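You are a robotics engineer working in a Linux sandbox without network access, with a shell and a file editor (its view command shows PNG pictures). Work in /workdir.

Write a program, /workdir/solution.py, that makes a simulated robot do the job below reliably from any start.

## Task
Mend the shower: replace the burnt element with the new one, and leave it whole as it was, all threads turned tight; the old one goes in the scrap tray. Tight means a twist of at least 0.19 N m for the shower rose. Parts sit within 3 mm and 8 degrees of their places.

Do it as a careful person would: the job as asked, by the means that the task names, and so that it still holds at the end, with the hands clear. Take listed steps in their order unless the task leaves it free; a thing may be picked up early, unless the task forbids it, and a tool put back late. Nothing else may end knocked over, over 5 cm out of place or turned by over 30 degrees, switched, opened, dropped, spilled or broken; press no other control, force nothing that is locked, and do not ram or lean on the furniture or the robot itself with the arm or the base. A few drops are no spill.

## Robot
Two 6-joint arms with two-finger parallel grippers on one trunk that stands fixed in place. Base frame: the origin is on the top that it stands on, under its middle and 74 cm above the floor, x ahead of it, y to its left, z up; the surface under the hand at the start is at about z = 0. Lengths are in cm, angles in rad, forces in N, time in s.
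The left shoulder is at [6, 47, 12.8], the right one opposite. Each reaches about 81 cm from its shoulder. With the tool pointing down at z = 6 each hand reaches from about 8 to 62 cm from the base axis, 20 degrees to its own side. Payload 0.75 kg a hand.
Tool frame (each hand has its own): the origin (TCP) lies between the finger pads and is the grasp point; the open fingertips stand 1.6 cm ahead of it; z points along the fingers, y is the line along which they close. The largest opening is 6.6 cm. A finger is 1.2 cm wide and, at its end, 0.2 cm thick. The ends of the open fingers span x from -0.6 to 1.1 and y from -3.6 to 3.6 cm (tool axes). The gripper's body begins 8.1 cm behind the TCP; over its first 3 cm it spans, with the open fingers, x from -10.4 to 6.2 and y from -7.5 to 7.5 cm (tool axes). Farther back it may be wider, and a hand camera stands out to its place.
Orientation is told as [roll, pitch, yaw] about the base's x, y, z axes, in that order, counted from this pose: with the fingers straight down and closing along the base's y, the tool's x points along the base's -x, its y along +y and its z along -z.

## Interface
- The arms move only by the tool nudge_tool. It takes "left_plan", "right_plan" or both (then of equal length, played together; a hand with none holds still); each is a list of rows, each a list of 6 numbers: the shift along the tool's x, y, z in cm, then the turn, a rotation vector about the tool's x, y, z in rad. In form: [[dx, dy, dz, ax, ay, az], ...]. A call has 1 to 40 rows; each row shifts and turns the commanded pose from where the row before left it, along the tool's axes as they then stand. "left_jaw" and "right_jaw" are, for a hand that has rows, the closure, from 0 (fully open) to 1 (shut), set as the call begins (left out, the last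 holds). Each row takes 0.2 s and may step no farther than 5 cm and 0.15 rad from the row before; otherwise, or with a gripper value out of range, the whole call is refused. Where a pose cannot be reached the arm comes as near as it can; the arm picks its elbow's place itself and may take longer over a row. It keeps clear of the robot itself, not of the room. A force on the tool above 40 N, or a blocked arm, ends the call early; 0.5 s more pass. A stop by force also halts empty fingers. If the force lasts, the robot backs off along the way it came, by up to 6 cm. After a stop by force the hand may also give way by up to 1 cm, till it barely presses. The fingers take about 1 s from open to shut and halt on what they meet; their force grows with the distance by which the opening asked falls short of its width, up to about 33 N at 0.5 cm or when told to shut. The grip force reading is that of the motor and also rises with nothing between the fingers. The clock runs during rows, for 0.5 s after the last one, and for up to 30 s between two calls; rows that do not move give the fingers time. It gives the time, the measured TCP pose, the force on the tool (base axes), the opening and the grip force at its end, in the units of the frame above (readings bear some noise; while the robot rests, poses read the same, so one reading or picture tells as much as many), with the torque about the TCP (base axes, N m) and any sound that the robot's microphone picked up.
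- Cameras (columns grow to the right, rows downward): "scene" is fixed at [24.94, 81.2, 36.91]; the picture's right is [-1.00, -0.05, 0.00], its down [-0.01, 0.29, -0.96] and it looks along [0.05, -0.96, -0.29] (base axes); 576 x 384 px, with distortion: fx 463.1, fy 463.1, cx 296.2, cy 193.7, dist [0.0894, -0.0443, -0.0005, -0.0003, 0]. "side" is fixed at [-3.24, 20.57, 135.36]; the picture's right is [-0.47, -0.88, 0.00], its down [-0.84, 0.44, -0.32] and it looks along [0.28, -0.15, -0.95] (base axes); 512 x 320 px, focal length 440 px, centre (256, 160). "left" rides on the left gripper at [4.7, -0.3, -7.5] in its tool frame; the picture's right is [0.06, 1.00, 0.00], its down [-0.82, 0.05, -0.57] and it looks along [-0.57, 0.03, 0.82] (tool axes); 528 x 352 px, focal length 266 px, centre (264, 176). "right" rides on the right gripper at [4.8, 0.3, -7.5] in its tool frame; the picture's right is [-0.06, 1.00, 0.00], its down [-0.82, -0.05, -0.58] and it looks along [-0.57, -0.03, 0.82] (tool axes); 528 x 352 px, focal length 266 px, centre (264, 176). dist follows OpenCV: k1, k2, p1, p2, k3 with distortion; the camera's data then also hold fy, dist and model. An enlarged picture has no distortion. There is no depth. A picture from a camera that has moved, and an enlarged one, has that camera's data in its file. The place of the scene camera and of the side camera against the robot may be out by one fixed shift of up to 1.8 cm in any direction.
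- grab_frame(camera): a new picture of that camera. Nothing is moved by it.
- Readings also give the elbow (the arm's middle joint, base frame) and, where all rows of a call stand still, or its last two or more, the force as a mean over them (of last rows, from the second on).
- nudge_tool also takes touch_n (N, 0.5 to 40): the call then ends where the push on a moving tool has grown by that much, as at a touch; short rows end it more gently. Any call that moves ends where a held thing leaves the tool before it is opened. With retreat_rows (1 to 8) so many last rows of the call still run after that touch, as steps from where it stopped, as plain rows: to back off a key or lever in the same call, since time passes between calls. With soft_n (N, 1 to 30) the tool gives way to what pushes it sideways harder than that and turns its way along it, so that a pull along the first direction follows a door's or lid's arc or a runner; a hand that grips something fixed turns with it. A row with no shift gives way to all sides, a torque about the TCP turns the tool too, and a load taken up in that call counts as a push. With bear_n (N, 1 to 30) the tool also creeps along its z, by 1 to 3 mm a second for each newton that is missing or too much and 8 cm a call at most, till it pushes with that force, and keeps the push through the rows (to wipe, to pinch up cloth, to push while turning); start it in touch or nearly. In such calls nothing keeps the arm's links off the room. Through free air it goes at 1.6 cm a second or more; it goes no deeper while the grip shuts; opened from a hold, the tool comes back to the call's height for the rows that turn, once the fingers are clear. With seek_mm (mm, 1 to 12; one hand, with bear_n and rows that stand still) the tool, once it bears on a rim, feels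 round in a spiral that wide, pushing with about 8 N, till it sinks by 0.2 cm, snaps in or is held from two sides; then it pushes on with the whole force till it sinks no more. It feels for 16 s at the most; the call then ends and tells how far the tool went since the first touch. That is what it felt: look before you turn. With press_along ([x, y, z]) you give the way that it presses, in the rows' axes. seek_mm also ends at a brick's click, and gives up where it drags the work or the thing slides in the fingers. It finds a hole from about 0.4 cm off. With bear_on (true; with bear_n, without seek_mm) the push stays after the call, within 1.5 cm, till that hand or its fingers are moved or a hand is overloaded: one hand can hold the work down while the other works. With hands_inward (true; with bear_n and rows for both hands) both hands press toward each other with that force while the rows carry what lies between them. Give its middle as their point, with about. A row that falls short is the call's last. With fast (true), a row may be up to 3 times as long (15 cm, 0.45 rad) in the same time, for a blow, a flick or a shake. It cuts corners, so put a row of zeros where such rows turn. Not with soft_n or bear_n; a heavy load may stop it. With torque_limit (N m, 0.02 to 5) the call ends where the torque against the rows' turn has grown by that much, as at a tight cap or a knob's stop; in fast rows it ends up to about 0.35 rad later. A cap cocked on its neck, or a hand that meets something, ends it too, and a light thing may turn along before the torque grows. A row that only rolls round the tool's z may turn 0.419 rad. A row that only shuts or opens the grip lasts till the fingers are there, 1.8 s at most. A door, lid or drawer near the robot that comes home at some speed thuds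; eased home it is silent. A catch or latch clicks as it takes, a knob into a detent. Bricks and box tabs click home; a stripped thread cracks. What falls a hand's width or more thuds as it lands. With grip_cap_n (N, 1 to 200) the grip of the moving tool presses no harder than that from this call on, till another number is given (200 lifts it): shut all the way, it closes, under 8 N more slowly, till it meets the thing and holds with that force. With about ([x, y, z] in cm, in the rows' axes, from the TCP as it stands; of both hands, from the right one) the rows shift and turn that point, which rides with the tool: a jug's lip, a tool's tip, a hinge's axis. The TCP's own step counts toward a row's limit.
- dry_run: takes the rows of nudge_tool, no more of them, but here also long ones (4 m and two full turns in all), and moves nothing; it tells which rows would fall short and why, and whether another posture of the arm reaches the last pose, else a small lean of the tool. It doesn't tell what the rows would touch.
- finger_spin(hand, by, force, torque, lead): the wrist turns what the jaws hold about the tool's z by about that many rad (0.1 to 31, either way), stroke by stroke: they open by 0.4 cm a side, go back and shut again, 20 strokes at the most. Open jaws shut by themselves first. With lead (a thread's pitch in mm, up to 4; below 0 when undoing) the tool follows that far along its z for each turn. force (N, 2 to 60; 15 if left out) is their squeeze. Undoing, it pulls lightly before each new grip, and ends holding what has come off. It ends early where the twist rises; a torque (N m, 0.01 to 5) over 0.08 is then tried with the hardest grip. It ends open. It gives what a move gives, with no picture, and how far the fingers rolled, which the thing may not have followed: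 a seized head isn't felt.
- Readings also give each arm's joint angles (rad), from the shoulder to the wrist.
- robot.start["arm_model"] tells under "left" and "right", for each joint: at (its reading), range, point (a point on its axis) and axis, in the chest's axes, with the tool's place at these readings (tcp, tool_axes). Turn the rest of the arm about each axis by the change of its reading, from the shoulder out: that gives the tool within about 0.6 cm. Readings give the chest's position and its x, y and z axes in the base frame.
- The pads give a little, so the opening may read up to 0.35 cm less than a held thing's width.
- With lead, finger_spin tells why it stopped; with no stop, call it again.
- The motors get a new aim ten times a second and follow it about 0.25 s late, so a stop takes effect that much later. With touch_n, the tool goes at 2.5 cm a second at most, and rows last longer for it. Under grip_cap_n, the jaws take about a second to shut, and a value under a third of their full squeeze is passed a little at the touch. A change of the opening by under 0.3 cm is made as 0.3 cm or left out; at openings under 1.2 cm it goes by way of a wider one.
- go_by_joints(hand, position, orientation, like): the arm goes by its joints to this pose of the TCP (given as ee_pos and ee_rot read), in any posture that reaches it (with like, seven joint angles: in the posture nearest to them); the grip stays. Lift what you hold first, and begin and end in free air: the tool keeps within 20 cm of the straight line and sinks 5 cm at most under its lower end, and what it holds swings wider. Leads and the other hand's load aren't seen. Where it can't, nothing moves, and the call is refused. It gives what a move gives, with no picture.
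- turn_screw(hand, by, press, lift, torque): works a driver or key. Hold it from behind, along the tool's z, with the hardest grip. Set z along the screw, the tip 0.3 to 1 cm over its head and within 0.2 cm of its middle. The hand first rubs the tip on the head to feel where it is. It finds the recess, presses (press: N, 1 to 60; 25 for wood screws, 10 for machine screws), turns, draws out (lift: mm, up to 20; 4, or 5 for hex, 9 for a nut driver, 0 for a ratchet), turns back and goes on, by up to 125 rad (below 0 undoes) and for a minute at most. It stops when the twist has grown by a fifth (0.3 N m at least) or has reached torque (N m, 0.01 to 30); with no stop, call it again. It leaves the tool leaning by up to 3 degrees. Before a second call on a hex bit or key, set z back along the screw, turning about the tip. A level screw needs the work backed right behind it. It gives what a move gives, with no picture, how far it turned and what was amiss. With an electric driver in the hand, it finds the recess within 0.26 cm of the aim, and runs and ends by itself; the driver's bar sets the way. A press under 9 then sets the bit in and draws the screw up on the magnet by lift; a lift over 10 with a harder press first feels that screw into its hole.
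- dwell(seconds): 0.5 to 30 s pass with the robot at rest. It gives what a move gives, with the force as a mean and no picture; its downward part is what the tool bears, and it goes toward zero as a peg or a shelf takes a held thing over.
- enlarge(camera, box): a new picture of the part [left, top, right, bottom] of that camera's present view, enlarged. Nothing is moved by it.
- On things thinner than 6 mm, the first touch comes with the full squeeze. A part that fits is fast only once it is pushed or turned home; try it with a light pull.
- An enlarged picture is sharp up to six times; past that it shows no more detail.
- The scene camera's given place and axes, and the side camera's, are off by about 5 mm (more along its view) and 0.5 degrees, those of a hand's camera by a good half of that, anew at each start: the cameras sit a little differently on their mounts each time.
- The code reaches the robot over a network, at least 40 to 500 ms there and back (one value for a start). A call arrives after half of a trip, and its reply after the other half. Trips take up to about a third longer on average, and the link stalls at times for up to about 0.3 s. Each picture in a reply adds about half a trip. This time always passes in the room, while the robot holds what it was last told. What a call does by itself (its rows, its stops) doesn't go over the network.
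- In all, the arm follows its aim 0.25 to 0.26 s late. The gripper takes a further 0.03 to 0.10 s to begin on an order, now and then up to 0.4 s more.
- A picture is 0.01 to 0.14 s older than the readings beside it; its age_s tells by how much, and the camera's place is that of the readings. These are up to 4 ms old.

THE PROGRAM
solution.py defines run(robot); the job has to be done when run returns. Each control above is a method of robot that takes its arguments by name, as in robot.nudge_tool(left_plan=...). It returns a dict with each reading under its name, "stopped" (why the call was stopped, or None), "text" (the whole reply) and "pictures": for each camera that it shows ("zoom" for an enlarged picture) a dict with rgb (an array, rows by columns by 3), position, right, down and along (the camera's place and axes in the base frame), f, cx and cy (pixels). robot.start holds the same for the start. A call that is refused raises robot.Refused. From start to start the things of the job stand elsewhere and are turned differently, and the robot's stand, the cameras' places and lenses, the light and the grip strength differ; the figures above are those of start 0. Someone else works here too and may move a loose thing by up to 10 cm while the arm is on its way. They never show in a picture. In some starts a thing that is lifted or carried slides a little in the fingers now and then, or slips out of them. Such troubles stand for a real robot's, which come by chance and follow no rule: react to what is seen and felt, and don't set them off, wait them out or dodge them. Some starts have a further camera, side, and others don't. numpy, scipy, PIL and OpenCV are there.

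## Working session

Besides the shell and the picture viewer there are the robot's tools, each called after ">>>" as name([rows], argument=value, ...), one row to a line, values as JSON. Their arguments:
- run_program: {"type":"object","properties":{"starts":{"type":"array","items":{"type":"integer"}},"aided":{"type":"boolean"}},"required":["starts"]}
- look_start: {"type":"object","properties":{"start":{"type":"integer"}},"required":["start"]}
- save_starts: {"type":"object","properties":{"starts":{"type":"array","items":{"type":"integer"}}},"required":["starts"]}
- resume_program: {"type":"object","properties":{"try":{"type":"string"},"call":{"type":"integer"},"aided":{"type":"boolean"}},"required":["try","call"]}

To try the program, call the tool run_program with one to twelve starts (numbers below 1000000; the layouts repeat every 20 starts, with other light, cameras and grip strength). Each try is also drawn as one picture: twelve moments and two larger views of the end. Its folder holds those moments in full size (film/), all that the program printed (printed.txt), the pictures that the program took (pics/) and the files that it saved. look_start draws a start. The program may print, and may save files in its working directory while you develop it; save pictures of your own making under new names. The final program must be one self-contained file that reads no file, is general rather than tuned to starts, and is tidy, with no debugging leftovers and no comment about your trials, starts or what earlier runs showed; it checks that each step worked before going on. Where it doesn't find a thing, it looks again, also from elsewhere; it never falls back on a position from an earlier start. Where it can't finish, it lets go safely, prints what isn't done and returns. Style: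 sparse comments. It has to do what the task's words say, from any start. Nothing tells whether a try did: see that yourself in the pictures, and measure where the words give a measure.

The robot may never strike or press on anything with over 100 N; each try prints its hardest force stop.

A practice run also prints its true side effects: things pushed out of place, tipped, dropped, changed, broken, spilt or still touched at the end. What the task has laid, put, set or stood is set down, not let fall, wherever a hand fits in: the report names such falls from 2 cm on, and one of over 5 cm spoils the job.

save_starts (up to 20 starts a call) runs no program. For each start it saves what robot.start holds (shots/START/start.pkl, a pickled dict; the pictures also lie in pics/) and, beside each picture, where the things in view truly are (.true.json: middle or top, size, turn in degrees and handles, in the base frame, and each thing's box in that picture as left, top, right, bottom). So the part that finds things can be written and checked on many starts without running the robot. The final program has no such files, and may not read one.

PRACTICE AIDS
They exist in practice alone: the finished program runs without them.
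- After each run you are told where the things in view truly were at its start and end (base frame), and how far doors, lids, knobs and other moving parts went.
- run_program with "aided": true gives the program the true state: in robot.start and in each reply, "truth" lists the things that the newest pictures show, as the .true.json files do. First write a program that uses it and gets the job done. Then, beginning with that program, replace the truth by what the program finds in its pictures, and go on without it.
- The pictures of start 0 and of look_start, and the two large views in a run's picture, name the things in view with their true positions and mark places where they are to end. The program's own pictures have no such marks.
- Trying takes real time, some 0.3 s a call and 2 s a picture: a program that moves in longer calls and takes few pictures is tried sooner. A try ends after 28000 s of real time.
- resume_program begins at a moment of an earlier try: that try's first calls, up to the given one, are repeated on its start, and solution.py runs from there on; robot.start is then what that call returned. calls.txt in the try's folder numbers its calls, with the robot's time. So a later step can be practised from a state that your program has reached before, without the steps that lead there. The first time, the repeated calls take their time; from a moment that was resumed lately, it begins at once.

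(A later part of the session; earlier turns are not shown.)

```bash
cd /workdir && cat src/f_things.py src/g_bench.py
```

```text
# ---------------------------------------------------------------- the loose things

class Thing:
    """pose is its place in the room, grip its place in the tool that holds it, seat its place in the shower.

    rests are groups of poses in which it may lie on a top; it is gripped where it is width wide, hold above its foot.
    """

    def __init__(self, name, shape, corners, points, rests, width=0.0, hold=0.0, seat=0.0, pale=None):
        self.name, self.shape, self.points, self.rests, self.pale = name, shape, points, rests, pale
        self.low, self.high = np.array(corners, float)
        self.middle, self.size = (self.low + self.high) / 2, self.high - self.low
        self.width, self.hold, self.seat = width, hold, frame(Z * seat)
        self.round = self.size[0] == self.size[1]
        self.pose = self.grip = self.last_seen = None
        self.done = False

    @property
    def upright(self):
        return self.pose[2, 2] > 0.8

    def resting(self, place, height=0.0):
        """Its rests with its middle over this place, on a top of this height."""
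        return [[shifted(rest, (place - apply(rest, self.middle)) * [1, 1, 0] + height * Z) for rest in group]
                for group in self.rests]

    def solid(self):
        if self.round and self.upright:
            return post(self.pose[:3, 3], self.high[0], self.pose[2, 3] + self.high[2])
        return slab(self.pose, self.low, self.high)

    def looks_right(self, view, pose):
        """Tells the bright new element from the blackened one."""
        body = view.project(apply(pose, lattice((-0.3, -0.4, 0.15), (0.3, 0.4, 4.3), 0.2)))
        return self.pale in (None, bool(np.percentile(view.sample(view.rgb, body).mean(-1), 80) > 80))


def lying(height, count, dip=0.0):
    """Poses on the side, the foot's middle at this height and the top dipped by an angle."""
    turns = np.arange(count) * 2 * np.pi / count
    return [frame(Z * height, rot(Z * turn) @ rot(-Y * (np.pi / 2 + dip))) for turn in turns]


def make_element(name, pale):
    corners = (-0.95, -1.3, -PIN_LENGTH), (0.95, 1.3, CORE[-1][1])
    return Thing(name, ELEMENT_SHAPE, corners, lattice(*corners, 3), [lying(0.95, 40)], 1.9, 2.5, PEDESTAL_TOP, pale)


def make_round(name, shape, profile, hold, seat):
    (radius, rim), narrow, top = profile[1], profile[-2][0], profile[-1][1]
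    dip = np.arctan2(radius - narrow, top - rim)
    rests = [[np.eye(4)], lying(radius * np.cos(dip) + rim * np.sin(dip), 24, dip)]
    points = np.vstack([ring(r, z, 12)[:, :3] for r, z in profile])
    return Thing(name, shape, ((-radius, -radius, 0), (radius, radius, top)), points, rests, 2 * narrow, hold, seat)


def make_tray():
    turns = [frame(axes=rot(Z * turn)) for turn in np.arange(18) * np.pi / 18]
    return Thing('scrap tray', TRAY_SHAPE, TRAY, lattice(*TRAY, 3), [turns])


# ---------------------------------------------------------------- looking and finding

HOMES = {'left': frame((18, 32, 22), tool_axes(-0.9)), 'right': frame((24, -34, 22), tool_axes(0.6))}
SWEEPS = {'right': [(17, -22), (30, -27), (43, -25), (17, -2), (38, 0)], 'left': [(19, 14), (31, 20), (44, 12)]}


class Bench:
    """What is known of the things on the table, and the looking that finds it out."""

    def __init__(self, robot):
        self.bias, self.room, self.table = Bias(), Room(), TableMap()
        self.left, self.right = (Arm(robot, hand, self.bias, self.room) for hand in ('left', 'right'))
        self.rose = make_round('rose', ROSE_SHAPE, ROSE, 6.9, SEAT)
        self.cup = make_round('cup', CUP_SHAPE, CUP, 4.6, FLOOR)
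        self.burnt, self.new = make_element('burnt element', False), make_element('new element', True)
        self.tray = make_tray()
        self.things = [self.rose, self.cup, self.burnt, self.new, self.tray]
        self.seated, self.busy, self.blobs = [self.burnt, self.cup, self.rose], None, []
        for arm in (self.left, self.right):
            self.room.solids[arm.hand + ' base'] = post(arm.chain.shoulder, 12, 5)

    @property
    def shower(self):
        return self.bias.shower

    def record(self, thing, pose):
        thing.pose = pose
        self.room.solids.pop(thing.name, None)
        if pose is not None:
            self.room.solids[thing.name] = thing.solid()
            thing.last_seen = apply(pose, thing.middle)

    def record_shower(self):
        """Enters the shower's solids, and the sloping space behind it where its leaflet stands."""
        at = self.shower
        self.room.solids.update(
            board=slab(at, BOARD[0] - Z, BOARD[1]), pipe=slab(at, (0, -2.8, 0), (16, 2.8, 6.4)),
            body=post(at[:3, 3], 5.05, NECK_TOP), behind=slab(at @ frame(15 * X, rot(0.63 * Y)), (0, -40, -20), (30, 32, 33)))
        for part in self.seated:
            self.record(part, at @ part.seat)

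    def use(self, arm):
        """Sends the other arm home."""
        if self.busy not in (None, arm):
            self.rest(self.busy)
        self.busy = arm
        return arm

    def rest(self, arm):
        arm.travel(HOMES[arm.hand])
        arm.stand()

    def visit(self, arm, target, distance, azimuth, tilt):
        pose = self.use(arm).vantage(np.array(target, float), distance, azimuth, tilt)
        if pose is not None:
            arm.travel(pose)
        return pose is not None

    def shower_shape(self, arm, only=None):
        """The shower with its parts, as the hand's load covers it; with only, the edges of that part alone."""
        shape = BASE_SHAPE if only is None else BASE_SHAPE.blank() + only.shape.at(only.seat)
        for part in self.seated:
            shown = only is None and part is not self.burnt
            shape += (part.shape if shown else part.shape.blank()).at(part.seat)
        if arm.held:
            shape += arm.held.shape.blank().at(inv(self.shower) @ arm.pose @ arm.held.grip)
        return shape

    def see_shower(self, arm, view=None):
        """Corrects the arm's idea of where it is by a sight of the shower."""
        view = view or arm.look()
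        known = sum(sighting[0] is arm for sighting in self.bias.sightings)
        spread = [1] * 3 + [0.05] * 3 if known < 2 else [0.25] * 3 + [0.01] * 3
        fit = locate(view, self.shower_shape(arm), [self.shower], 5 if known < 1 else 1.2, spread)
        if fit.support > 0.55 and fit.count > 40:
            self.bias.add(arm, fit)
            view.pose = arm.pose @ arm.mount
        return fit.support > 0.55

    def find_shower(self):
        arm, whole = self.right, self.shower_shape(self.right)
        round_part = ROSE_SHAPE.at(self.rose.seat)
        for target in [(31, -10), (31, -24), (31, 4), (20, -10), (42, -12), (20, -24)]:
            if not self.visit(arm, (*target, 6), 32, arm.facing(np.array([*target, 0])), 0.55):
                continue
            view = arm.look()
            places = [frame((*place, 0)) for place in lattice(np.subtract(target, 12), np.add(target, 12), 7)]
            for rose in search_outline(view, round_part, places, 5, 3):
                turns = [rose @ frame(axes=rot(Z * angle)) for angle in np.arange(36) * np.pi / 18]
                fit = locate(view, whole, turns, 2, [1.5] * 3 + [0.06] * 3, 2)
                if fit.support > 0.7 and fit.count > 100:
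                    self.bias.add(arm, fit)
                    self.bias.recentre()
                    return
        raise Trouble('the shower was not found')

    def survey(self):
        """Calibrates the cameras, finds the shower, learns the arms' errors from it and maps the table."""
        self.room.solids['unseen'] = slab(np.eye(4), (8, -40, 0), (70, 40, 15))
        self.right.stand()
        for arm in (self.left, self.right):
            self.rest(arm)
            for shift in (Y, -Y, X, None):
                if arm.calibrate():
                    break
                if shift is None:
                    raise Trouble(f'the {arm.hand} camera does not show its fingers')
                arm.travel(shifted(HOMES[arm.hand], 7 * shift))
            self.rest(arm)
        self.find_shower()
        self.room.solids['unseen'] = slab(np.eye(4), (8, -40, 0), (70, 40, 3))
        for arm, views in ((self.right, [(0.5, 0.7, 27), (-0.7, 0.7, 27), (-0.4, 0.4, 24), (0.2, 1.0, 23)]),
                           (self.left, [(0, 0.8, 32), (0.35, 1.0, 27), (-0.3, 1.05, 25)])):
            seen = 0
            for swing, tilt, distance in views:
                self.record_shower()
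                middle = apply(self.shower, 7 * Z)
                if self.visit(arm, middle, distance, arm.facing(middle) + swing, tilt):
                    seen += self.see_shower(arm)
                    self.bias.recentre()
            if seen < 2:
                raise Trouble(f'the {arm.hand} camera does not show the shower')
        self.record_shower()
        self.sweep()

    def scan(self, arm):
        """Adds a picture to the table map, and lists the unexplained blobs in it."""
        view = arm.look()
        for thing in self.things:
            if thing.pose is not None or thing is arm.held:
                view.hide(apply(arm.pose @ thing.grip if thing is arm.held else thing.pose, thing.points), 2)
        bare = view.bare(arm.table_tint)
        self.table.note(view, bare)
        view.hide(apply(self.shower, lattice(*BOARD, 30)), 3)
        view.hide(apply(self.shower, np.vstack([ring(5.1, z, 16)[:, :3] for z in (2, NECK_TOP)])), 3)
        fixed = [name for name in self.room.solids if name not in ('trunk', 'behind', 'left base', 'right base')]
        pale = np.linalg.norm(view.tint() - arm.table_tint, axis=-1) < 0.33
        for mask in (~bare & ~view.hidden, ~bare & ~view.hidden & pale):
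            labels, count = ndimage.label(ndimage.binary_opening(mask, np.ones((6, 6))))
            for label in range(1, count + 1):
                pixels = np.argwhere(labels == label)[:, ::-1]
                place, ray = view.on_plane(pixels.mean(0), 1.0), view.rays(pixels.mean(0))
                if ray[2] < -0.6 and self.room.distance(place[None], fixed) > 0.5:
                    self.blobs.append((place, len(pixels) * (ray @ view.pose[:3, 2]) / view.scale_at(place) ** 2))

    def sweep(self, swing=0.0):
        """Maps the table anew."""
        self.table, self.blobs = TableMap(), []
        for arm in sorted((self.left, self.right), key=lambda arm: arm is not self.busy):
            for target in SWEEPS[arm.hand]:
                azimuth = swing * arm.facing(np.array([*target, 0]))
                if self.visit(arm, (*target, 0), 33, azimuth, 0.25):
                    self.scan(arm)
        self.record_clutter()

    def record_clutter(self):
        known = [(self.room.solids['board'], 1.5), (self.room.solids['body'], 3)]
        known += [(thing.solid(), 1.2) for thing in self.things if thing.pose is not None]
        self.room.solids['unseen'] = self.table.clutter(known)

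    def over_shower(self, place, rim=0.0):
        return length(apply(inv(self.shower), place)[:2]) < NECK_OUTER + rim

    def perches(self, thing, place):
        """Groups of poses in which the thing may have come to rest near this place."""
        if thing is self.tray:
            return thing.resting(place)
        if place[2] > SEAT:
            seat, across = shifted(self.shower @ thing.seat, 0.5 * Z), thing.resting(place, NECK_TOP)[-1]
            tipped = [[pose @ frame(thing.middle, rot(Y * tip)) @ frame(-thing.middle) for pose in across[::2]]
                      for tip in (0.3, -0.3)]
            return [[seat], across] + tipped
        tops = [0.0] + [BOARD[1, 2]] * bool(self.room.solids['board'](place[None])[0] < 2)
        return [group for top in tops for group in thing.resting(place, top)]

    def spot(self, arm, thing, groups, reach):
        """Looks for the thing near these groups of poses from where the arm stands."""
        span = lattice(-np.ones(3), np.ones(3), 3) * [1, 1, 0.5] * (thing.size.max() / 2 + reach)
        view, fits = arm.look(apply(groups[0][0], thing.middle) + span, 0), []
        if arm.held:
            view.hide(apply(arm.pose @ arm.held.grip, arm.held.points), 3)
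        for poses in groups:
            upward, level_top = abs(poses[0][2, :3]), poses[0][2, 3] < SEAT - 2
            turns = (0.02 if level_top else 0.15) + 0.15 * upward + 0.15 * Z * (upward[2] < 0.5)
            fits.append(locate(view, thing.shape, poses, reach, np.r_[[0.6] * 3, turns]))
        fits = [fit for fit in fits if fit.support > (0.72 if thing is self.tray else 0.6) and fit.count > 40
                and (thing.pose is not None or thing.looks_right(view, fit.pose))]
        if fits:
            self.record(thing, max(fits, key=lambda fit: fit.support).pose)
        return bool(fits)

    def inspect(self, thing, place, reach, arms=None):
        """Takes a close look for the thing at this place."""
        for arm in arms or sorted((self.left, self.right), key=lambda arm: length(place - arm.chain.shoulder)):
            for swing, tilt in ((0, 0.25), (-0.6, 0.45)):
                if not self.visit(arm, place, 5 + 1.5 * (thing.size.max() + reach), arm.facing(place) + swing, tilt):
                    break
                if self.spot(arm, thing, self.perches(thing, place), reach):
                    self.scan(arm)
                    self.record_clutter()
                    return True
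            else:
                return False
        return False

    def likely_places(self, thing):
        """Places to look for a thing, with how far it may be from them: the likeliest first."""
        area, top = thing.size.prod() / thing.size.min(), apply(self.shower, (NECK_TOP + 1) * Z)
        if thing.last_seen is not None:
            if self.over_shower(thing.last_seen, 2):
                yield top, 3
            else:
                yield thing.last_seen * [1, 1, 0] + Z, 5
        for swing in (0.0, 1.0):
            if swing or thing.last_seen is not None:
                self.sweep(swing)
            tried = [other.solid() for other in self.things if other.pose is not None]
            for place, size in sorted(self.blobs, key=lambda blob: abs(np.log(blob[1] / area))):
                if 0.2 < size / area < 6 and all(solid(place[None])[0] > 0.7 for solid in tried):
                    tried.append(post(place, 2.8, 2))
                    yield place, 2 + abs(size - area) ** 0.5 / 2
        if self.tray.pose is not None:
            yield self.tray.pose[:3, 3] + Z, 4
        for place in apply(self.shower, lattice((-6, -7, 3), (10, 7, 3), 12)[::2]):
            yield place, 4.5
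        yield top, 3

    def find(self, thing):
        """Finds a thing whose place is not known, or no longer."""
        self.record(thing, None)
        if thing.last_seen is not None:
            self.room.solids['astray'] = post(thing.last_seen, 14, thing.size.max())
        found = any(self.inspect(thing, place, reach) for place, reach in self.likely_places(thing))
        self.room.solids.pop('astray', None)
        if not found:
            raise Trouble(f'the {thing.name} was not found')
```

```bash
cd /workdir && sed -n 1,290p src/h_job.py
```

```text
# ---------------------------------------------------------------- handling

BACK = frame(-4.5 * Z)
CUP_LEAN, PULL_LEAN, PICK_LEAN = 0.35, 0.87, 0.6
ELEMENT_TOP = PEDESTAL_TOP + CORE[-1][1]


def grasp_upright(height, azimuth, lean):
    """A grasp of a standing thing at this height above its foot."""
    return lambda pose: frame(apply(pose, height * Z), turn_onto(Z, pose[:3, 2]) @ tool_axes(azimuth, lean))


def grasp_lying(thing, lean, bank=0.0, flip=True, aside=0.0, endwise=False):
    """A grasp of a lying thing, leaning toward its foot, with the fingertips just above what it lies on."""
    def grasp(pose):
        foot = heading(-pose[:3, 2])
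        azimuth = foot + endwise * np.pi / 2
        axes = rot(level(azimuth) * bank) @ tool_axes(azimuth, lean, np.pi * flip)
        tips = hand_points(FULL_OPENING if endwise else thing.width + 1.5)[len(HOUSING):] @ axes[2]
        contact = apply(pose, thing.middle if endwise else min(thing.hold, thing.high[2] - 1) * Z)
        contact += aside * level(foot + np.pi / 2)
        return frame(contact + axes[:, 2] * min((0.23 - thing.width / 2 - tips.min()) / axes[2, 2], 0), axes)
    return grasp


class Handler(Bench):
    """Picks, carries, sets down, pulls out and pushes home."""

    def take(self, arm, thing, grasp, opening=FULL_OPENING):
        """Goes to the thing, looks once more, and shuts the fingers on it."""
        self.use(arm).travel(grasp(thing.pose) @ BACK)
        if thing in self.seated:
            self.see_shower(arm)
        elif not self.spot(arm, thing, [[thing.pose]], 1.5):
            raise Lost(thing)
        pose = grasp(thing.pose)
        if opening < FULL_OPENING:
            arm.open(opening)
        for stop, stride in ((pose @ frame(-2.2 * Z), 1.2), (pose, 0.8)):
            if arm.slide(stop, stride):
                arm.settle(stop, 0.11, 4)
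            self.check_down(arm, stop)
        self.shut_on(arm, thing)

    def check_down(self, arm, pose):
        """If the hand has stayed above this pose, notes an obstacle under it and backs off."""
        if arm.pose[2, 3] > pose[2, 3] + 0.8:
            points = arm.body(arm.q, arm.opening)[0]
            lowest = points[points[:, 2] < points[:, 2].min() + 0.6]
            self.room.solids[f'snag {len(self.room.solids)}'] = cloud(lowest, 0.5)
            arm.slide(arm.pose @ BACK, 1.2)
            raise Trouble(f'something is in the way of the {arm.hand} hand')

    def shut_on(self, arm, thing):
        grip = inv(arm.pose) @ thing.pose
        endwise = abs(grip[1, 2]) > 0.7
        least, most = (thing.high[2], thing.size[2]) if endwise else (thing.width, thing.width)
        if not least - 0.5 < arm.shut() < most + 0.25:
            self.let_go(arm, 1.2)
            raise Lost(thing)
        grip[1, 3] -= apply(grip, thing.middle if endwise else thing.hold * Z)[1]
        arm.held, thing.grip = thing, grip
        self.record(thing, None)

    def loosen(self, arm, by=FULL_OPENING):
        if arm.held:
            self.record(arm.held, arm.pose @ arm.held.grip)
        arm.held = None
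        arm.open(arm.opening + by)

    def let_go(self, arm, by=FULL_OPENING):
        """Opens the fingers by this much, draws back along them, and opens them fully."""
        self.loosen(arm, by)
        arm.slide(arm.pose @ BACK, 1.2)
        arm.open()

    def lift(self, arm, height):
        arm.slide(shifted(arm.pose, height * Z))
        self.check_grip(arm)

    def check_grip(self, arm):
        """Measures how the thing sits in the fingers, in which it may have slid or swung."""
        thing = arm.held
        view = arm.look(apply(arm.pose @ thing.grip, thing.points), 6)
        spread = [0.4] * 3 + [0.06, 0.06, 0.001 if thing.round else 0.1]
        fit = locate(view, thing.shape, [arm.pose @ thing.grip], 1.0, spread)
        if fit.support < 0.65:
            swung = [arm.pose @ frame(axes=rot(Y * swing)) @ thing.grip for swing in (0.15, -0.15, 0.35, -0.35)]
            other = locate(view, thing.shape, swung, 1.5, spread)
            fit = other if other.support > fit.support + 0.12 else fit
        if fit.support > 0.5:
            thing.grip = inv(arm.pose) @ fit.pose
        return fit.support > 0.5

    def holding_at(self, arm, pose):
        """The tool's pose that puts what it holds in this pose."""
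        return pose @ inv(arm.held.grip)

    def set_down(self, arm, pose):
        """Sets what the hand holds on the table in this pose, and lets go."""
        self.use(arm).travel(shifted(self.holding_at(arm, pose), 2.5 * Z))
        if arm.held.round:
            self.check_grip(arm)
        arm.slide(shifted(self.holding_at(arm, pose), -0.15 * Z), 0.9)
        self.check_down(arm, self.holding_at(arm, pose))
        self.let_go(arm, 1.6)

    def free_places(self, near, least, roomy):
        """Places on the table with at least that much room round them, roomy ones not far from near first."""
        places = lattice((12, -46, 0), (50, 24, 0), 2)[::2]
        room = self.table.room_around()(places)
        for name in ['behind', 'body'] + [thing.name for thing in self.things if thing.pose is not None]:
            room = np.minimum(room, self.room.solids[name](places + Z))
        merit = np.minimum(room, roomy) - 0.2 * np.linalg.norm(places - near, axis=1)
        return [places[i] for i in np.argsort(-merit) if room[i] > least]

    def park(self, arm):
        """Sets the held thing on a free spot beside the shower: the rose and the cup upright, an element flat."""
        thing = self.use(arm).held
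        axes = (arm.pose @ thing.grip)[:3, :3]
        rest = frame(axes=turn_onto(axes[:, 2], Z) @ axes)
        if not thing.round:
            rest = frame(0.95 * Z, turn_onto(axes[:, 2], level(heading(axes[:, 2] + (arm.pose[:3, 0] - arm.pose[:3, 2]) / 4))) @ axes)
        for turn in (0, 0.8, -0.8, 1.6, -1.6, 3.1):
            for place in self.free_places(apply(self.shower, -20 * Y), thing.high[0] + 2, thing.high[0] + 7):
                pose = frame(place, rot(Z * turn)) @ rest
                if all(arm.reaches(shifted(self.holding_at(arm, pose), z * Z), 1, 0.3, but=['table']) for z in (0, 6)):
                    return self.set_down(arm, pose)
        raise Trouble(f'no room to set the {thing.name} down')

    def can_take(self, arm, thing, pose, gap, margin):
        clear = dict(opening=thing.width + 1.5, but=['table', 'left', 'right', thing.name])
        return arm.reaches(pose, gap, margin, **clear) and arm.reaches(pose @ BACK, gap, margin, **clear)

    def plain_grasp(self, thing):
        """The arm, grasp and opening that pick a lying thing with the most room."""
        choices = []
        kinds = [(False, thing.width + 1.5, 0)] + [(False, thing.width + 0.8, aside) for aside in (0, 0.25, -0.25)]
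        kinds += [(True, FULL_OPENING, aside) for aside in (0, 0.25, -0.25) if not thing.round]
        for arm, flip, lean, bank, (endwise, opening, aside) in itertools.product(
                (self.right, self.left), (0, 1), (0, 0.2, -0.2, 0.4, -0.4), (0, 0.2, -0.2), kinds):
            grasp = grasp_lying(thing, lean, bank, flip, aside, endwise)
            if not (endwise and bank) and self.can_take(arm, thing, grasp(thing.pose), None, 0.05):
                q = arm.joints_for(grasp(thing.pose))
                gap = arm.gap(q, opening, ['table', 'left', 'right', thing.name])
                merit = (2 * min(gap, 0.8) + 2 * min(arm.chain.margin(q), 0.4) + 0.3 * (arm is self.right)
                         + 0.3 * (not endwise) * (opening - thing.width) - 0.5 * abs(lean) - 2 * abs(bank) - abs(aside))
                choices.append((merit, arm, grasp, opening))
        if not choices:
            raise Trouble(f'the {thing.name} is out of reach')
        return max(choices, key=lambda choice: choice[0])[1:]

    def relay(self, thing, taker, lean):
        """Lays a lying thing where the taker can pick it with this lean, or else at all."""
        arm, grasp, opening = self.plain_grasp(thing)
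        middle, grip = apply(thing.pose, thing.middle), inv(grasp(thing.pose)) @ thing.pose
        flat = min(thing.resting(np.zeros(3))[-1], key=lambda rest: angle_between(rest[:3, 2], thing.pose[:3, 2]))
        flat = frame(flat[:3, 3], turn_onto(thing.pose[:3, 2], flat[:3, 2]) @ thing.pose[:3, :3])
        places = self.free_places(middle, thing.size.max() / 2 + 1.5, 9)
        for (wanted, gap, margin), place, turn in itertools.product(
                ((lean, 2, 0.35), (lean, 1.3, 0.22), (0, 2, 0.2)), places, sorted(np.arange(-5, 7) * np.pi / 6, key=abs)):
            pose = frame(place, rot(Z * turn)) @ flat
            if (self.can_take(taker, thing, grasp_lying(thing, wanted)(pose), gap, margin)
                    and self.can_take(arm, thing, pose @ inv(grip), 1.3, 0.1)):
                break
        else:
            raise Trouble(f'no place to lay the {thing.name}')
        self.take(arm, thing, grasp, opening)
        arm.slide(shifted(arm.pose, 3.5 * Z))
        self.set_down(arm, pose)
        if not self.inspect(thing, place + Z, 2, [arm]):
            raise Lost(thing)

    def pick_lying(self, arm, thing, lean):
        """Picks a lying thing with the fingers leaning toward its foot, after laying it to suit if need be."""
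        grasp = grasp_lying(thing, lean)
        for gap, margin in ((0.8, 0.12), (0.5, 0.08), (0.3, 0.05)):
            if self.can_take(arm, thing, grasp(thing.pose), gap, margin):
                self.take(arm, thing, grasp, thing.width + 1.5)
                return self.lift(arm, 4)
            self.relay(thing, arm, lean)
        raise Trouble(f'the {thing.name} cannot be picked up')

    def pull(self, arm, steps):
        """Pulls straight up, harder step by step; tells whether the hand rose."""
        start = arm.pose[2, 3]
        for _ in range(steps):
            going = arm.shift(0.35 * Z)
            if arm.pose[2, 3] > start + 0.55:
                return True
            if not going:
                break
        arm.ease()
        return False

    def force(self, arm, direction, done):
        """Presses harder step by step, with no sideways load, until done() holds."""
        for step, pace in ((3, 0.1), (6, 0.3), (14, 1.0)):
            for _ in range(int(33 / step)):
                if done() or not arm.push(direction * step, pace):
                    break
            if done():
                return True
            arm.ease()
        return False

    def pull_out(self, arm, clear):
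        """Pulls the held part out of its seat, straight up by clear."""
        part, start = arm.held, arm.pose
        if not (self.pull(arm, 9) or self.force(arm, Z, lambda: arm.pose[2, 3] > start[2, 3] + 0.7)):
            self.let_go(arm, 1.5)
            raise Trouble(f'the {part.name} does not come out')
        self.seated.remove(part)
        risen = arm.pose[2, 3] - start[2, 3]
        for height in (risen + 0.3, max(clear, risen + 0.6)):
            arm.slide(shifted(start, height * Z))
        self.check_grip(arm)

    def measure(self, arm, seat):
        """How the held part stands off its seat, from fresh pictures of both."""
        self.check_grip(arm)
        self.see_shower(arm, arm.look(apply(self.shower, ring(5.3, NECK_TOP, 16)[:, :3])))
        return offset(seat, arm.pose @ arm.held.grip)

    def enter(self, arm, seat, heights, mouth, within):
        """Brings the held part down over its seat and into it, mouth being the height at which it enters."""
        def over(height):
            return self.holding_at(arm, shifted(seat, height * Z))

        self.use(arm).travel(over(heights[0]))
        for height in heights:
            arm.slide(over(height))
            self.measure(arm, seat)
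        for _ in range(10):
            for _ in range(3):
                arm.settle(over(mouth + 0.22), 0.8 * within, 8)
                if length(self.measure(arm, seat)[:2]) < within:
                    break
            arm.slide(over(mouth - 0.5), 0.4)
            if self.measure(arm, seat)[2] < mouth - 0.25:
                arm.slide(over(0.15), 0.3)
                return
            arm.slide(shifted(arm.pose, 0.35 * Z))
        raise Trouble(f'the {arm.held.name} does not go into its seat')

    def fit(self, arm, seat, heights, mouth, within):
        """Puts the held part in its seat and pushes it home till it snaps."""
        part = arm.held
        arm.sound = None
        self.enter(arm, seat, heights, mouth, within)
        if arm.sound == 'pop' and self.seated:
            self.seated[-1].done = False
            raise Trouble(f'the {self.seated[-1].name} came loose')
        arm.sound = None
        self.force(arm, -Z, lambda: arm.sound == 'snap')
        arm.ease(0.6)
        off = self.measure(arm, seat)
        self.let_go(arm, 1.5)
        self.seated.append(part)
        self.record_shower()
        part.done = arm.sound == 'snap' and abs(off[2]) < 0.3
        if not part.done:
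            raise Trouble(f'the {part.name} did not snap home')


# ---------------------------------------------------------------- the job

STROKE, PITCH, TURNS = 2.7, 0.2, 3.05
TIGHT, HOME = 0.38, 0.56  # twists as read, in N m; they include the wrist's friction


class Job(Handler):

    def over_cup(self, arm):
        """The pose in which the held rose is clear above the cup, leaning no more than the reach asks for."""
        place = apply(self.shower, (FLOOR + CUP[-1][1] + self.rose.hold + 2) * Z)
        for lean in (0, 0.1, 0.2, 0.3):
            pose = frame(place, tool_axes(arm.facing(place), lean))
            if arm.reaches(pose, margin=0.3):
                return pose
        raise Trouble('the shower is out of reach')

    def rose_over(self, arm, height):
        """The tool's pose that holds the rose upright at this height above its seat."""
        axes = (arm.pose @ self.rose.grip)[:3, :3]
        return self.holding_at(arm, frame(apply(self.shower, (SEAT + height) * Z), turn_onto(axes[:, 2], Z) @ axes))

    def grip_rose(self, arm, roll):
```

```bash
cd /workdir && sed -n 290,560p src/h_job.py; cat dev/logwrap.py dev/hooks.py dev/x6.py build.sh
```

```text
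    def grip_rose(self, arm, roll):
        """Rolls the open hand to this angle and takes the rose by its knob."""
        rose = self.rose
        arm.roll_to(roll)
        self.record(rose, shifted(self.shower @ rose.seat, np.clip(self.undone, 0, TURNS) * PITCH * Z))
        arm.settle(frame(apply(rose.pose, rose.hold * Z), turn_onto(arm.pose[:3, 2], -Z) @ arm.pose[:3, :3]), 0.12, 5)
        self.shut_on(arm, rose)

    def turn_rose(self, arm, roll, **options):
        start = arm.roll
        free = arm.roll_to(roll, **options)
        self.undone -= (arm.roll - start) / (2 * np.pi)
        return free

    def take_rose_off(self):
        arm, rose = self.use(self.right), self.rose
        above = grasp_upright(rose.hold + self.undone * PITCH, arm.facing(rose.pose[:3, 3]), 0)(self.shower @ rose.seat)
        arm.travel(above @ frame(-3.5 * Z))
        self.see_shower(arm)
        arm.slide(above)
        self.see_shower(arm)
        for _ in range(8):
            self.grip_rose(arm, STROKE)
            self.turn_rose(arm, -STROKE)
            if self.undone > TURNS and self.pull(arm, 4):
                break
            arm.ease()
            self.loosen(arm)
        else:
            raise Trouble('the rose does not come off')
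        self.seated.remove(rose)
        self.undone = TURNS
        arm.slide(self.rose_over(arm, 3))
        arm.roll_to(0)
        self.check_grip(arm)
        arm.slide(self.over_cup(arm))
        self.park(arm)

    def cup_grasp(self):
        return grasp_upright(self.cup.hold, self.right.facing(self.shower[:3, 3]), CUP_LEAN)

    def take_cup_off(self):
        self.take(self.right, self.cup, self.cup_grasp())
        self.pull_out(self.right, ELEMENT_TOP - FLOOR + 1.5)
        self.park(self.right)

    def in_tray(self, thing):
        place = apply(inv(self.tray.pose) @ thing.pose, thing.middle)
        return bool(in_box(place, TRAY[0] + [1, 1, -1], TRAY[1] - [1, 1, 0]))

    def over_tray(self, arm):
        """The tool's pose that lays the held element on the tray's floor, as flat as the hand allows."""
        thing, place = arm.held, self.tray.pose[:3, 3]
        body = apply(thing.grip, lattice((-0.6, -1.3, -PIN_LENGTH), (0.6, 1.3, CORE[-1][1]), 9))
        lowest, middle = np.vstack([body, hand_points(3.3)[len(HOUSING):]]), apply(thing.grip, thing.middle)
        turns = [tool_axes(arm.facing(place) + swing, lean)
                 for swing in (0, 0.5, -0.5, 1, -1, 1.6, -1.6) for lean in (-0.45, -0.3, 0, 0.3)]
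        poses = [frame([*(place - axes @ middle)[:2], TRAY_FLOOR + 0.1 - (lowest @ axes[2]).min()], axes) for axes in turns]
        for pose in sorted(poses, key=lambda pose: round(apply(pose, middle)[2], 1)):
            if all(arm.reaches(shifted(pose, z * Z), 1, 0.1, but=['table', 'unseen', self.tray.name]) for z in (0, 8)):
                return pose
        raise Trouble('the scrap tray is out of reach')

    def check_tray(self, arm):
        if not self.inspect(self.tray, self.tray.last_seen, 2, [arm]):
            self.find(self.tray)

    def scrap_burnt(self):
        arm, burnt = self.left, self.burnt
        if self.tray.pose is None:
            self.find(self.tray)
        if burnt in self.seated:
            middle = apply(self.shower, 9 * Z)
            if self.visit(arm, middle, 20, arm.facing(middle), 1.1):
                self.see_shower(arm)
            self.take(arm, burnt, grasp_upright(burnt.hold + 0.5, arm.facing(middle), PULL_LEAN), 4.2)
            self.pull_out(arm, 3.5)
        elif not self.in_tray(burnt):
            self.pick_lying(arm, burnt, 0.3)
        if arm.held:
            self.check_tray(arm)
            self.check_grip(arm)
            pose = self.over_tray(arm)
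            self.use(arm).travel(shifted(pose, 8 * Z))
            arm.slide(pose, 1.5)
            self.let_go(arm, 1.5)
            self.check_tray(arm)
        burnt.done = self.in_tray(burnt)
        if not burnt.done:
            raise Lost(burnt)

    def fit_new(self):
        arm, new = self.right, self.new
        azimuth = heading(self.shower[:3, 0]) + np.pi * (self.shower[:3, 0] @ level(arm.facing(self.shower[:3, 3])) < 0)
        if new in self.seated:
            self.take(arm, new, grasp_upright(new.hold, azimuth, np.pi / 2 - PICK_LEAN), 3.4)
            self.pull_out(arm, 3.5)
        else:
            if new.pose is None:
                self.find(new)
            self.pick_lying(arm, new, PICK_LEAN)
        seats = [self.shower @ new.seat @ frame(axes=rot(Z * turn)) for turn in (0, np.pi)]
        seat = max(seats, key=lambda seat: self.holding_at(arm, seat)[:3, 2] @ level(azimuth))
        self.fit(arm, seat, (3.5, 1.8), PIN_LENGTH, 0.075)

    def stand_up(self, thing):
        if not thing.upright:
            self.pick_lying(self.right, thing, PICK_LEAN)
            self.park(self.right)

    def put_cup_back(self):
        arm, cup = self.right, self.cup
        self.stand_up(cup)
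        self.take(arm, cup, self.cup_grasp())
        self.lift(arm, 3)
        self.fit(arm, self.shower @ cup.seat, (ELEMENT_TOP - FLOOR + 1.5, 4, 2.3), PEDESTAL_TOP - FLOOR, 0.1)

    def start_thread(self, arm):
        """Lowers the held rose over the cup onto the thread."""
        arm.travel(self.over_cup(arm))
        self.check_grip(arm)
        arm.sound = None
        arm.slide(self.rose_over(arm, 3))
        self.check_grip(arm)
        self.see_shower(arm)
        arm.roll_to(-STROKE)
        arm.settle(self.rose_over(arm, 3), 0.15, 3)
        arm.slide(self.rose_over(arm, 1.5))
        self.check_grip(arm)
        arm.settle(self.rose_over(arm, 1.5), 0.11, 6)
        arm.slide(self.rose_over(arm, 0.7), 0.4)
        arm.push(-5 * Z)
        self.seated.append(self.rose)
        self.undone = TURNS

    def tighten(self, arm):
        """Turns on in small steps till the rose comes to its stop; tells whether it is tight."""
        for _ in range(45):
            arm.command([arm.aim + np.eye(6)[5] * 0.012 * arm.chain.roll_sense], rest=3)
            if arm.torque[2] > HOME:
                break
        return arm.torque[2] > TIGHT

    def put_rose_back(self):
        arm, rose = self.right, self.rose
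        self.stand_up(rose)
        self.take(arm, rose, grasp_upright(rose.hold, arm.facing(rose.pose[:3, 3]), 0))
        self.lift(arm, 3)
        self.start_thread(arm)
        while all(self.turn_rose(arm, roll, pace=0.6, torque_limit=0.2) and arm.torque[2] < 0.25 for roll in (0, STROKE)):
            arm.ease()
            self.loosen(arm)
            if self.undone < -2:
                self.undone = TURNS
                raise Trouble('the thread of the rose does not take')
            self.grip_rose(arm, -STROKE)
        cocked = self.undone > 0.6
        tight = not cocked and self.tighten(arm)
        self.let_go(arm)
        self.undone = max(self.undone, 0)
        self.record_shower()
        self.cup.done = arm.sound != 'pop'
        rose.done = tight and self.cup.done and self.rose_sits(arm)
        if not rose.done:
            raise Trouble('the rose is not tight on its seat')

    def rose_sits(self, arm):
        """Whether a picture shows the rose down on the shower's body."""
        middle = apply(self.shower, 8 * Z)
        for swing in (0, 0.5, -0.5):
            if self.visit(arm, middle, 24, arm.facing(middle) + swing, 1.0):
                view = arm.look()
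                self.see_shower(arm, view)
                base = fit_outline(view, BASE_SHAPE + ROSE_SHAPE.blank().at(self.rose.seat), self.shower, [0.1] * 3 + [0.005] * 3)
                rose = locate(view, ROSE_SHAPE, [base.pose @ self.rose.seat], 1, [0.1, 0.1, 0.5, 0.05, 0.05, 0.001])
                off = offset(base.pose @ self.rose.seat, rose.pose)
                print('rose off', off, base.support, rose.support)
                if rose.support > 0.6 and abs(off[2]) < 0.3 and length(off[3:5]) < 0.08:
                    return True
        return False

    def next_step(self):
        """What is to do next, as the things stand: a description and the method."""
        for part, step in ((self.rose, self.take_rose_off), (self.cup, self.take_cup_off)):
            if part in self.seated and not part.done:
                return step
        steps = ((self.burnt, self.scrap_burnt), (self.new, self.fit_new),
                 (self.cup, self.put_cup_back), (self.rose, self.put_rose_back))
        return next((step for part, step in steps if not part.done), None)

    def free_hands(self):
        for arm in (self.left, self.right):
            if arm.held in self.seated:
                self.let_go(arm, 1.5)
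                self.record_shower()
            elif arm.held:
                if self.over_shower(arm.pose[:3, 3], 3):
                    arm.slide(shifted(arm.pose, 6 * Z))
                self.park(arm)
            elif arm.opening < FULL_OPENING - 0.3:
                self.let_go(arm, 0)

    def regain(self, thing):
        """Finds a lost thing; one that stands in the shower counts as seated, though not fast."""
        if thing in self.seated:
            self.seated.remove(thing)
        self.find(thing)
        if thing.upright and self.over_shower(thing.pose[:3, 3], -2):
            self.seated.append(thing)

    def mend(self):
        self.undone, lost = 0.0, None
        self.survey()
        for troubles_left in range(9, -1, -1):
            try:
                self.free_hands()
                if lost:
                    self.regain(lost)
                    lost = None
                while self.next_step():
                    self.next_step()()
                return self.rest(self.right)
            except Trouble as trouble:
                print('trouble:', trouble, len(self.right.robot.calls))
                lost = getattr(trouble, 'thing', lost)
                if not troubles_left:
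                    raise

    def give_up(self):
        """Sets down what the hands hold, if need be right where they are, and sends them home."""
        ignoring = contextlib.suppress(Trouble, self.right.robot.Refused)
        with ignoring:
            self.free_hands()
        for arm in sorted((self.left, self.right), key=lambda arm: arm is not self.busy):
            with ignoring:
                if arm.held:
                    arm.slide(shifted(arm.pose, -arm.pose[2, 3] * Z))
                    self.let_go(arm, 1.5)
                self.rest(arm)


def run(robot):
    job = Job(robot)
    try:
        job.mend()
    except (Trouble, robot.Refused) as trouble:
        job.give_up()
        missing = [part.name for part in (job.burnt, job.new, job.cup, job.rose) if not part.done]
        print(f'Stopped: {trouble}. Not put where it belongs: {", ".join(missing) or "nothing"}.')
    else:
        print('The new element is in, the shower is closed and tight, and the burnt element is in the scrap tray.')


# ---- dev only
import pickle, time as _time
np.set_printoptions(precision=3, suppress=True, linewidth=200)
class Logged:
    def __init__(s, robot):
        s._r = robot; s.start = robot.start; s.Refused = robot.Refused; s.calls = []; s.notes = []
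    def __getattr__(s, name):
        def call(**kw):
            r = getattr(s._r, name)(**kw); s.calls.append((name, kw, {k: v for k, v in r.items() if k != 'text' or 'pictures' not in r or not r['pictures']})); return r
        return call
    def note(s, **kw): s.notes.append(dict(kw, n=len(s.calls)))
    def save(s): pickle.dump(dict(start=s.start, calls=s.calls, notes=s.notes), open('log.pkl', 'wb'))
def resumed(robot, run, n):
    import glob
    L = pickle.load(open(sorted(glob.glob(f'/workdir/runs/{run}*/log.pkl'), key=len)[0], 'rb')); robot.start = L['start']; robot.calls = L['calls'][:n]
    bias, room = Bias(), Room(); arms = []
    for h in ('left', 'right'):
        a = Arm(robot, h, bias, room); C = a.read
        for name, kw, r in L['calls'][:n]:
            if h + '_ee_pos' in r and name != 'grab_frame' and name != 'enlarge':
                a.take(r)
                for row in kw.get(h + '_plan', []): C = C @ twist(np.array(row))
                if r['stopped'] and h + '_plan' in kw: C = a.read
        a.aim = a.chain.refine(C, a.q); a.heard.clear(); arms.append(a)
    return arms
def st(a,tag): print(tag,a.pose[:3,3],'tilt',a.pose[:2,2],'q6 %.2f'%a.q[5],'lag',np.round(1000*(a.aim-a.q)).astype(int),'F',np.round(a.force).astype(int),'Tz',a.torque[2],'w',a.opening,(a.stopped or '')[:90],a.heard or ''); a.heard.clear()
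def run(robot):
    robot=Logged(robot)
    try: explore(robot)
    finally: robot.save()
_look = Arm.look
def look(self, points=None, border=12):
    v = _look(self, points, border)
    import inspect; tag = inspect.stack()[1].function
    self.robot.note(tag=tag, pose=v.pose, tool=self.pose, opening=float(self.opening), S=self.bias.shower, hand=self.hand,
                    held=self.held and (self.held.name, self.held.grip)); return v
Arm.look = look
_locate = locate
def locate(view, model, poses, reach, spread, keep=4, prior=None):
    import inspect; f = _locate(view, model, poses, reach, spread, keep, prior); fr = inspect.stack()[1]
    loc = fr.frame.f_locals; name = loc['thing'].name if 'thing' in loc else ''
    LOG.append(f"{len(ROBOT.calls)} {fr.function} {name} sup {f.support:.2f} n {f.count} at {f.pose[:3,3].round(2)} off {offset(poses[0], f.pose).round(3) if len(poses) == 1 else ''}")
    if ROBOT.notes and 'pose' in ROBOT.notes[-1]: ROBOT.notes[-1].setdefault('fits', []).append((fr.function, name, f.pose, f.support, outline(view, model, f.pose)[1]))
    return f
LOG = []
def log(*a): LOG.append(f'{len(ROBOT.calls)} ' + ' '.join(map(str, a)))
def run(robot):
    global ROBOT
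    ROBOT = robot = Logged(robot); t0 = _time.time()
    try: explore(robot)
    finally:
        robot.save(); open('trace.txt', 'w').write('\n'.join(LOG) + '\n'); print('real %.0f s' % (_time.time() - t0))
def _wrap(cls, name):
    f = getattr(cls, name)
    def g(self, *a, **k):
        if name not in ('check_grip', 'measure') and self.bias.shower is not None and not any('snap' in x and x['n'] == len(ROBOT.calls) for x in ROBOT.notes[-4:]): ROBOT.note(snap=snapshot(self), step=name)
        log('>', name, *[getattr(x, 'name', None) or getattr(x, 'hand', '') for x in a]); r = f(self, *a, **k)
        if r is not None and name in ('measure', 'force', 'check_grip', 'pull', 'inspect'): log('<', name, np.round(np.asarray(r, float), 3), (untwist(a[0].held.grip).round(3) if name == 'check_grip' else ''))
        return r
    setattr(cls, name, g)
for _n in dir(Job):
    if _n in ('take', 'let_go', 'set_down', 'park', 'force', 'pull_out', 'measure', 'enter', 'push_home', 'relay', 'lay_in_tray', 'find', 'sweep', 'inspect', 'grip_rose', 'check_grip', 'regain', 'free_hands', 'fit', 'pull', 'pick_lying', 'start_thread', 'check_tray', 'stand_up', 'rose_sits') or _n.startswith(('take_', 'put_', 'scrap_', 'fit_')): _wrap(Job, _n)
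_take = Arm.take
def take(self, reply):
    _take(self, reply)
    if self.stopped or reply.get('heard'): log('!!', self.hand, (self.stopped or '')[:110], reply.get('heard') or '', self.force, self.opening)
Arm.take = take

# snapshots: state at each wrapped step, for resume_program
def snapshot(J):
    arms = {a.hand: {k: (v.name if isinstance(v, Thing) else v) for k, v in a.__dict__.items() if k not in ('robot', 'bias', 'room', 'chain', 'reply')} for a in (J.left, J.right)}
    plain = {k: v for k, v in J.__dict__.items() if isinstance(v, (float, int, bool, np.ndarray)) or k == 'blobs'}
    return pickle.dumps(dict(arms=arms, shower=J.bias.shower, sight=[(s[0].hand,) + tuple(s[1:]) for s in J.bias.sightings], plain=plain,
                things={t.name: (t.pose, t.grip, t.last_seen, t.done) for t in J.things}, seated=[t.name for t in J.seated], busy=J.busy and J.busy.hand, bare=np.packbits(J.table.bare)))
def restored(robot, run, n):
    import glob
    L = pickle.load(open(sorted(glob.glob(f'/workdir/runs/{run}*/log.pkl'), key=len)[0], 'rb')); robot.start = L['start']; robot.calls = L['calls'][:n]
    robot.notes = [x for x in L['notes'] if x['n'] <= n]
    S = pickle.loads([x for x in L['notes'] if x['n'] == n and 'snap' in x][0]['snap']); J = Job(robot); T = {t.name: t for t in J.things}
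    for a in (J.left, J.right):
        a.__dict__.update(S['arms'][a.hand]); a.held = T.get(a.held); a.sound = getattr(a, 'sound', None)
    J.__dict__.update(S['plain']); J.bias.shower = S['shower']; J.bias.sightings = [(getattr(J, s[0]),) + s[1:] for s in S['sight']]; J.bias.update()
    J.seated = [T[k] for k in S['seated']]; J.busy = S['busy'] and getattr(J, S['busy'])
    J.table.bare = np.unpackbits(S['bare'])[:J.table.bare.size].reshape(J.table.bare.shape) > 0
    for k, v in S['things'].items():
        J.record(T[k], v[0]); T[k].grip = v[1]
        if len(v) > 2: T[k].last_seen, T[k].done = v[2:]
    J.record_shower(); J.record_clutter()
    for a in (J.left, J.right):
        if a is not J.busy: a.stand()
    return J
def explore(robot):
    J=Job(robot)
    try: J.mend()
    except Trouble as t:
        print('GAVE UP', len(robot.calls), t); robot.note(snap=snapshot(J), step='trouble')
#!/bin/sh
# dev build: ./build.sh [dev/x6.py]
cd /workdir; cat src/*.py dev/logwrap.py dev/hooks.py ${1:-dev/x6.py} > solution.py; python -m py_compile solution.py
```

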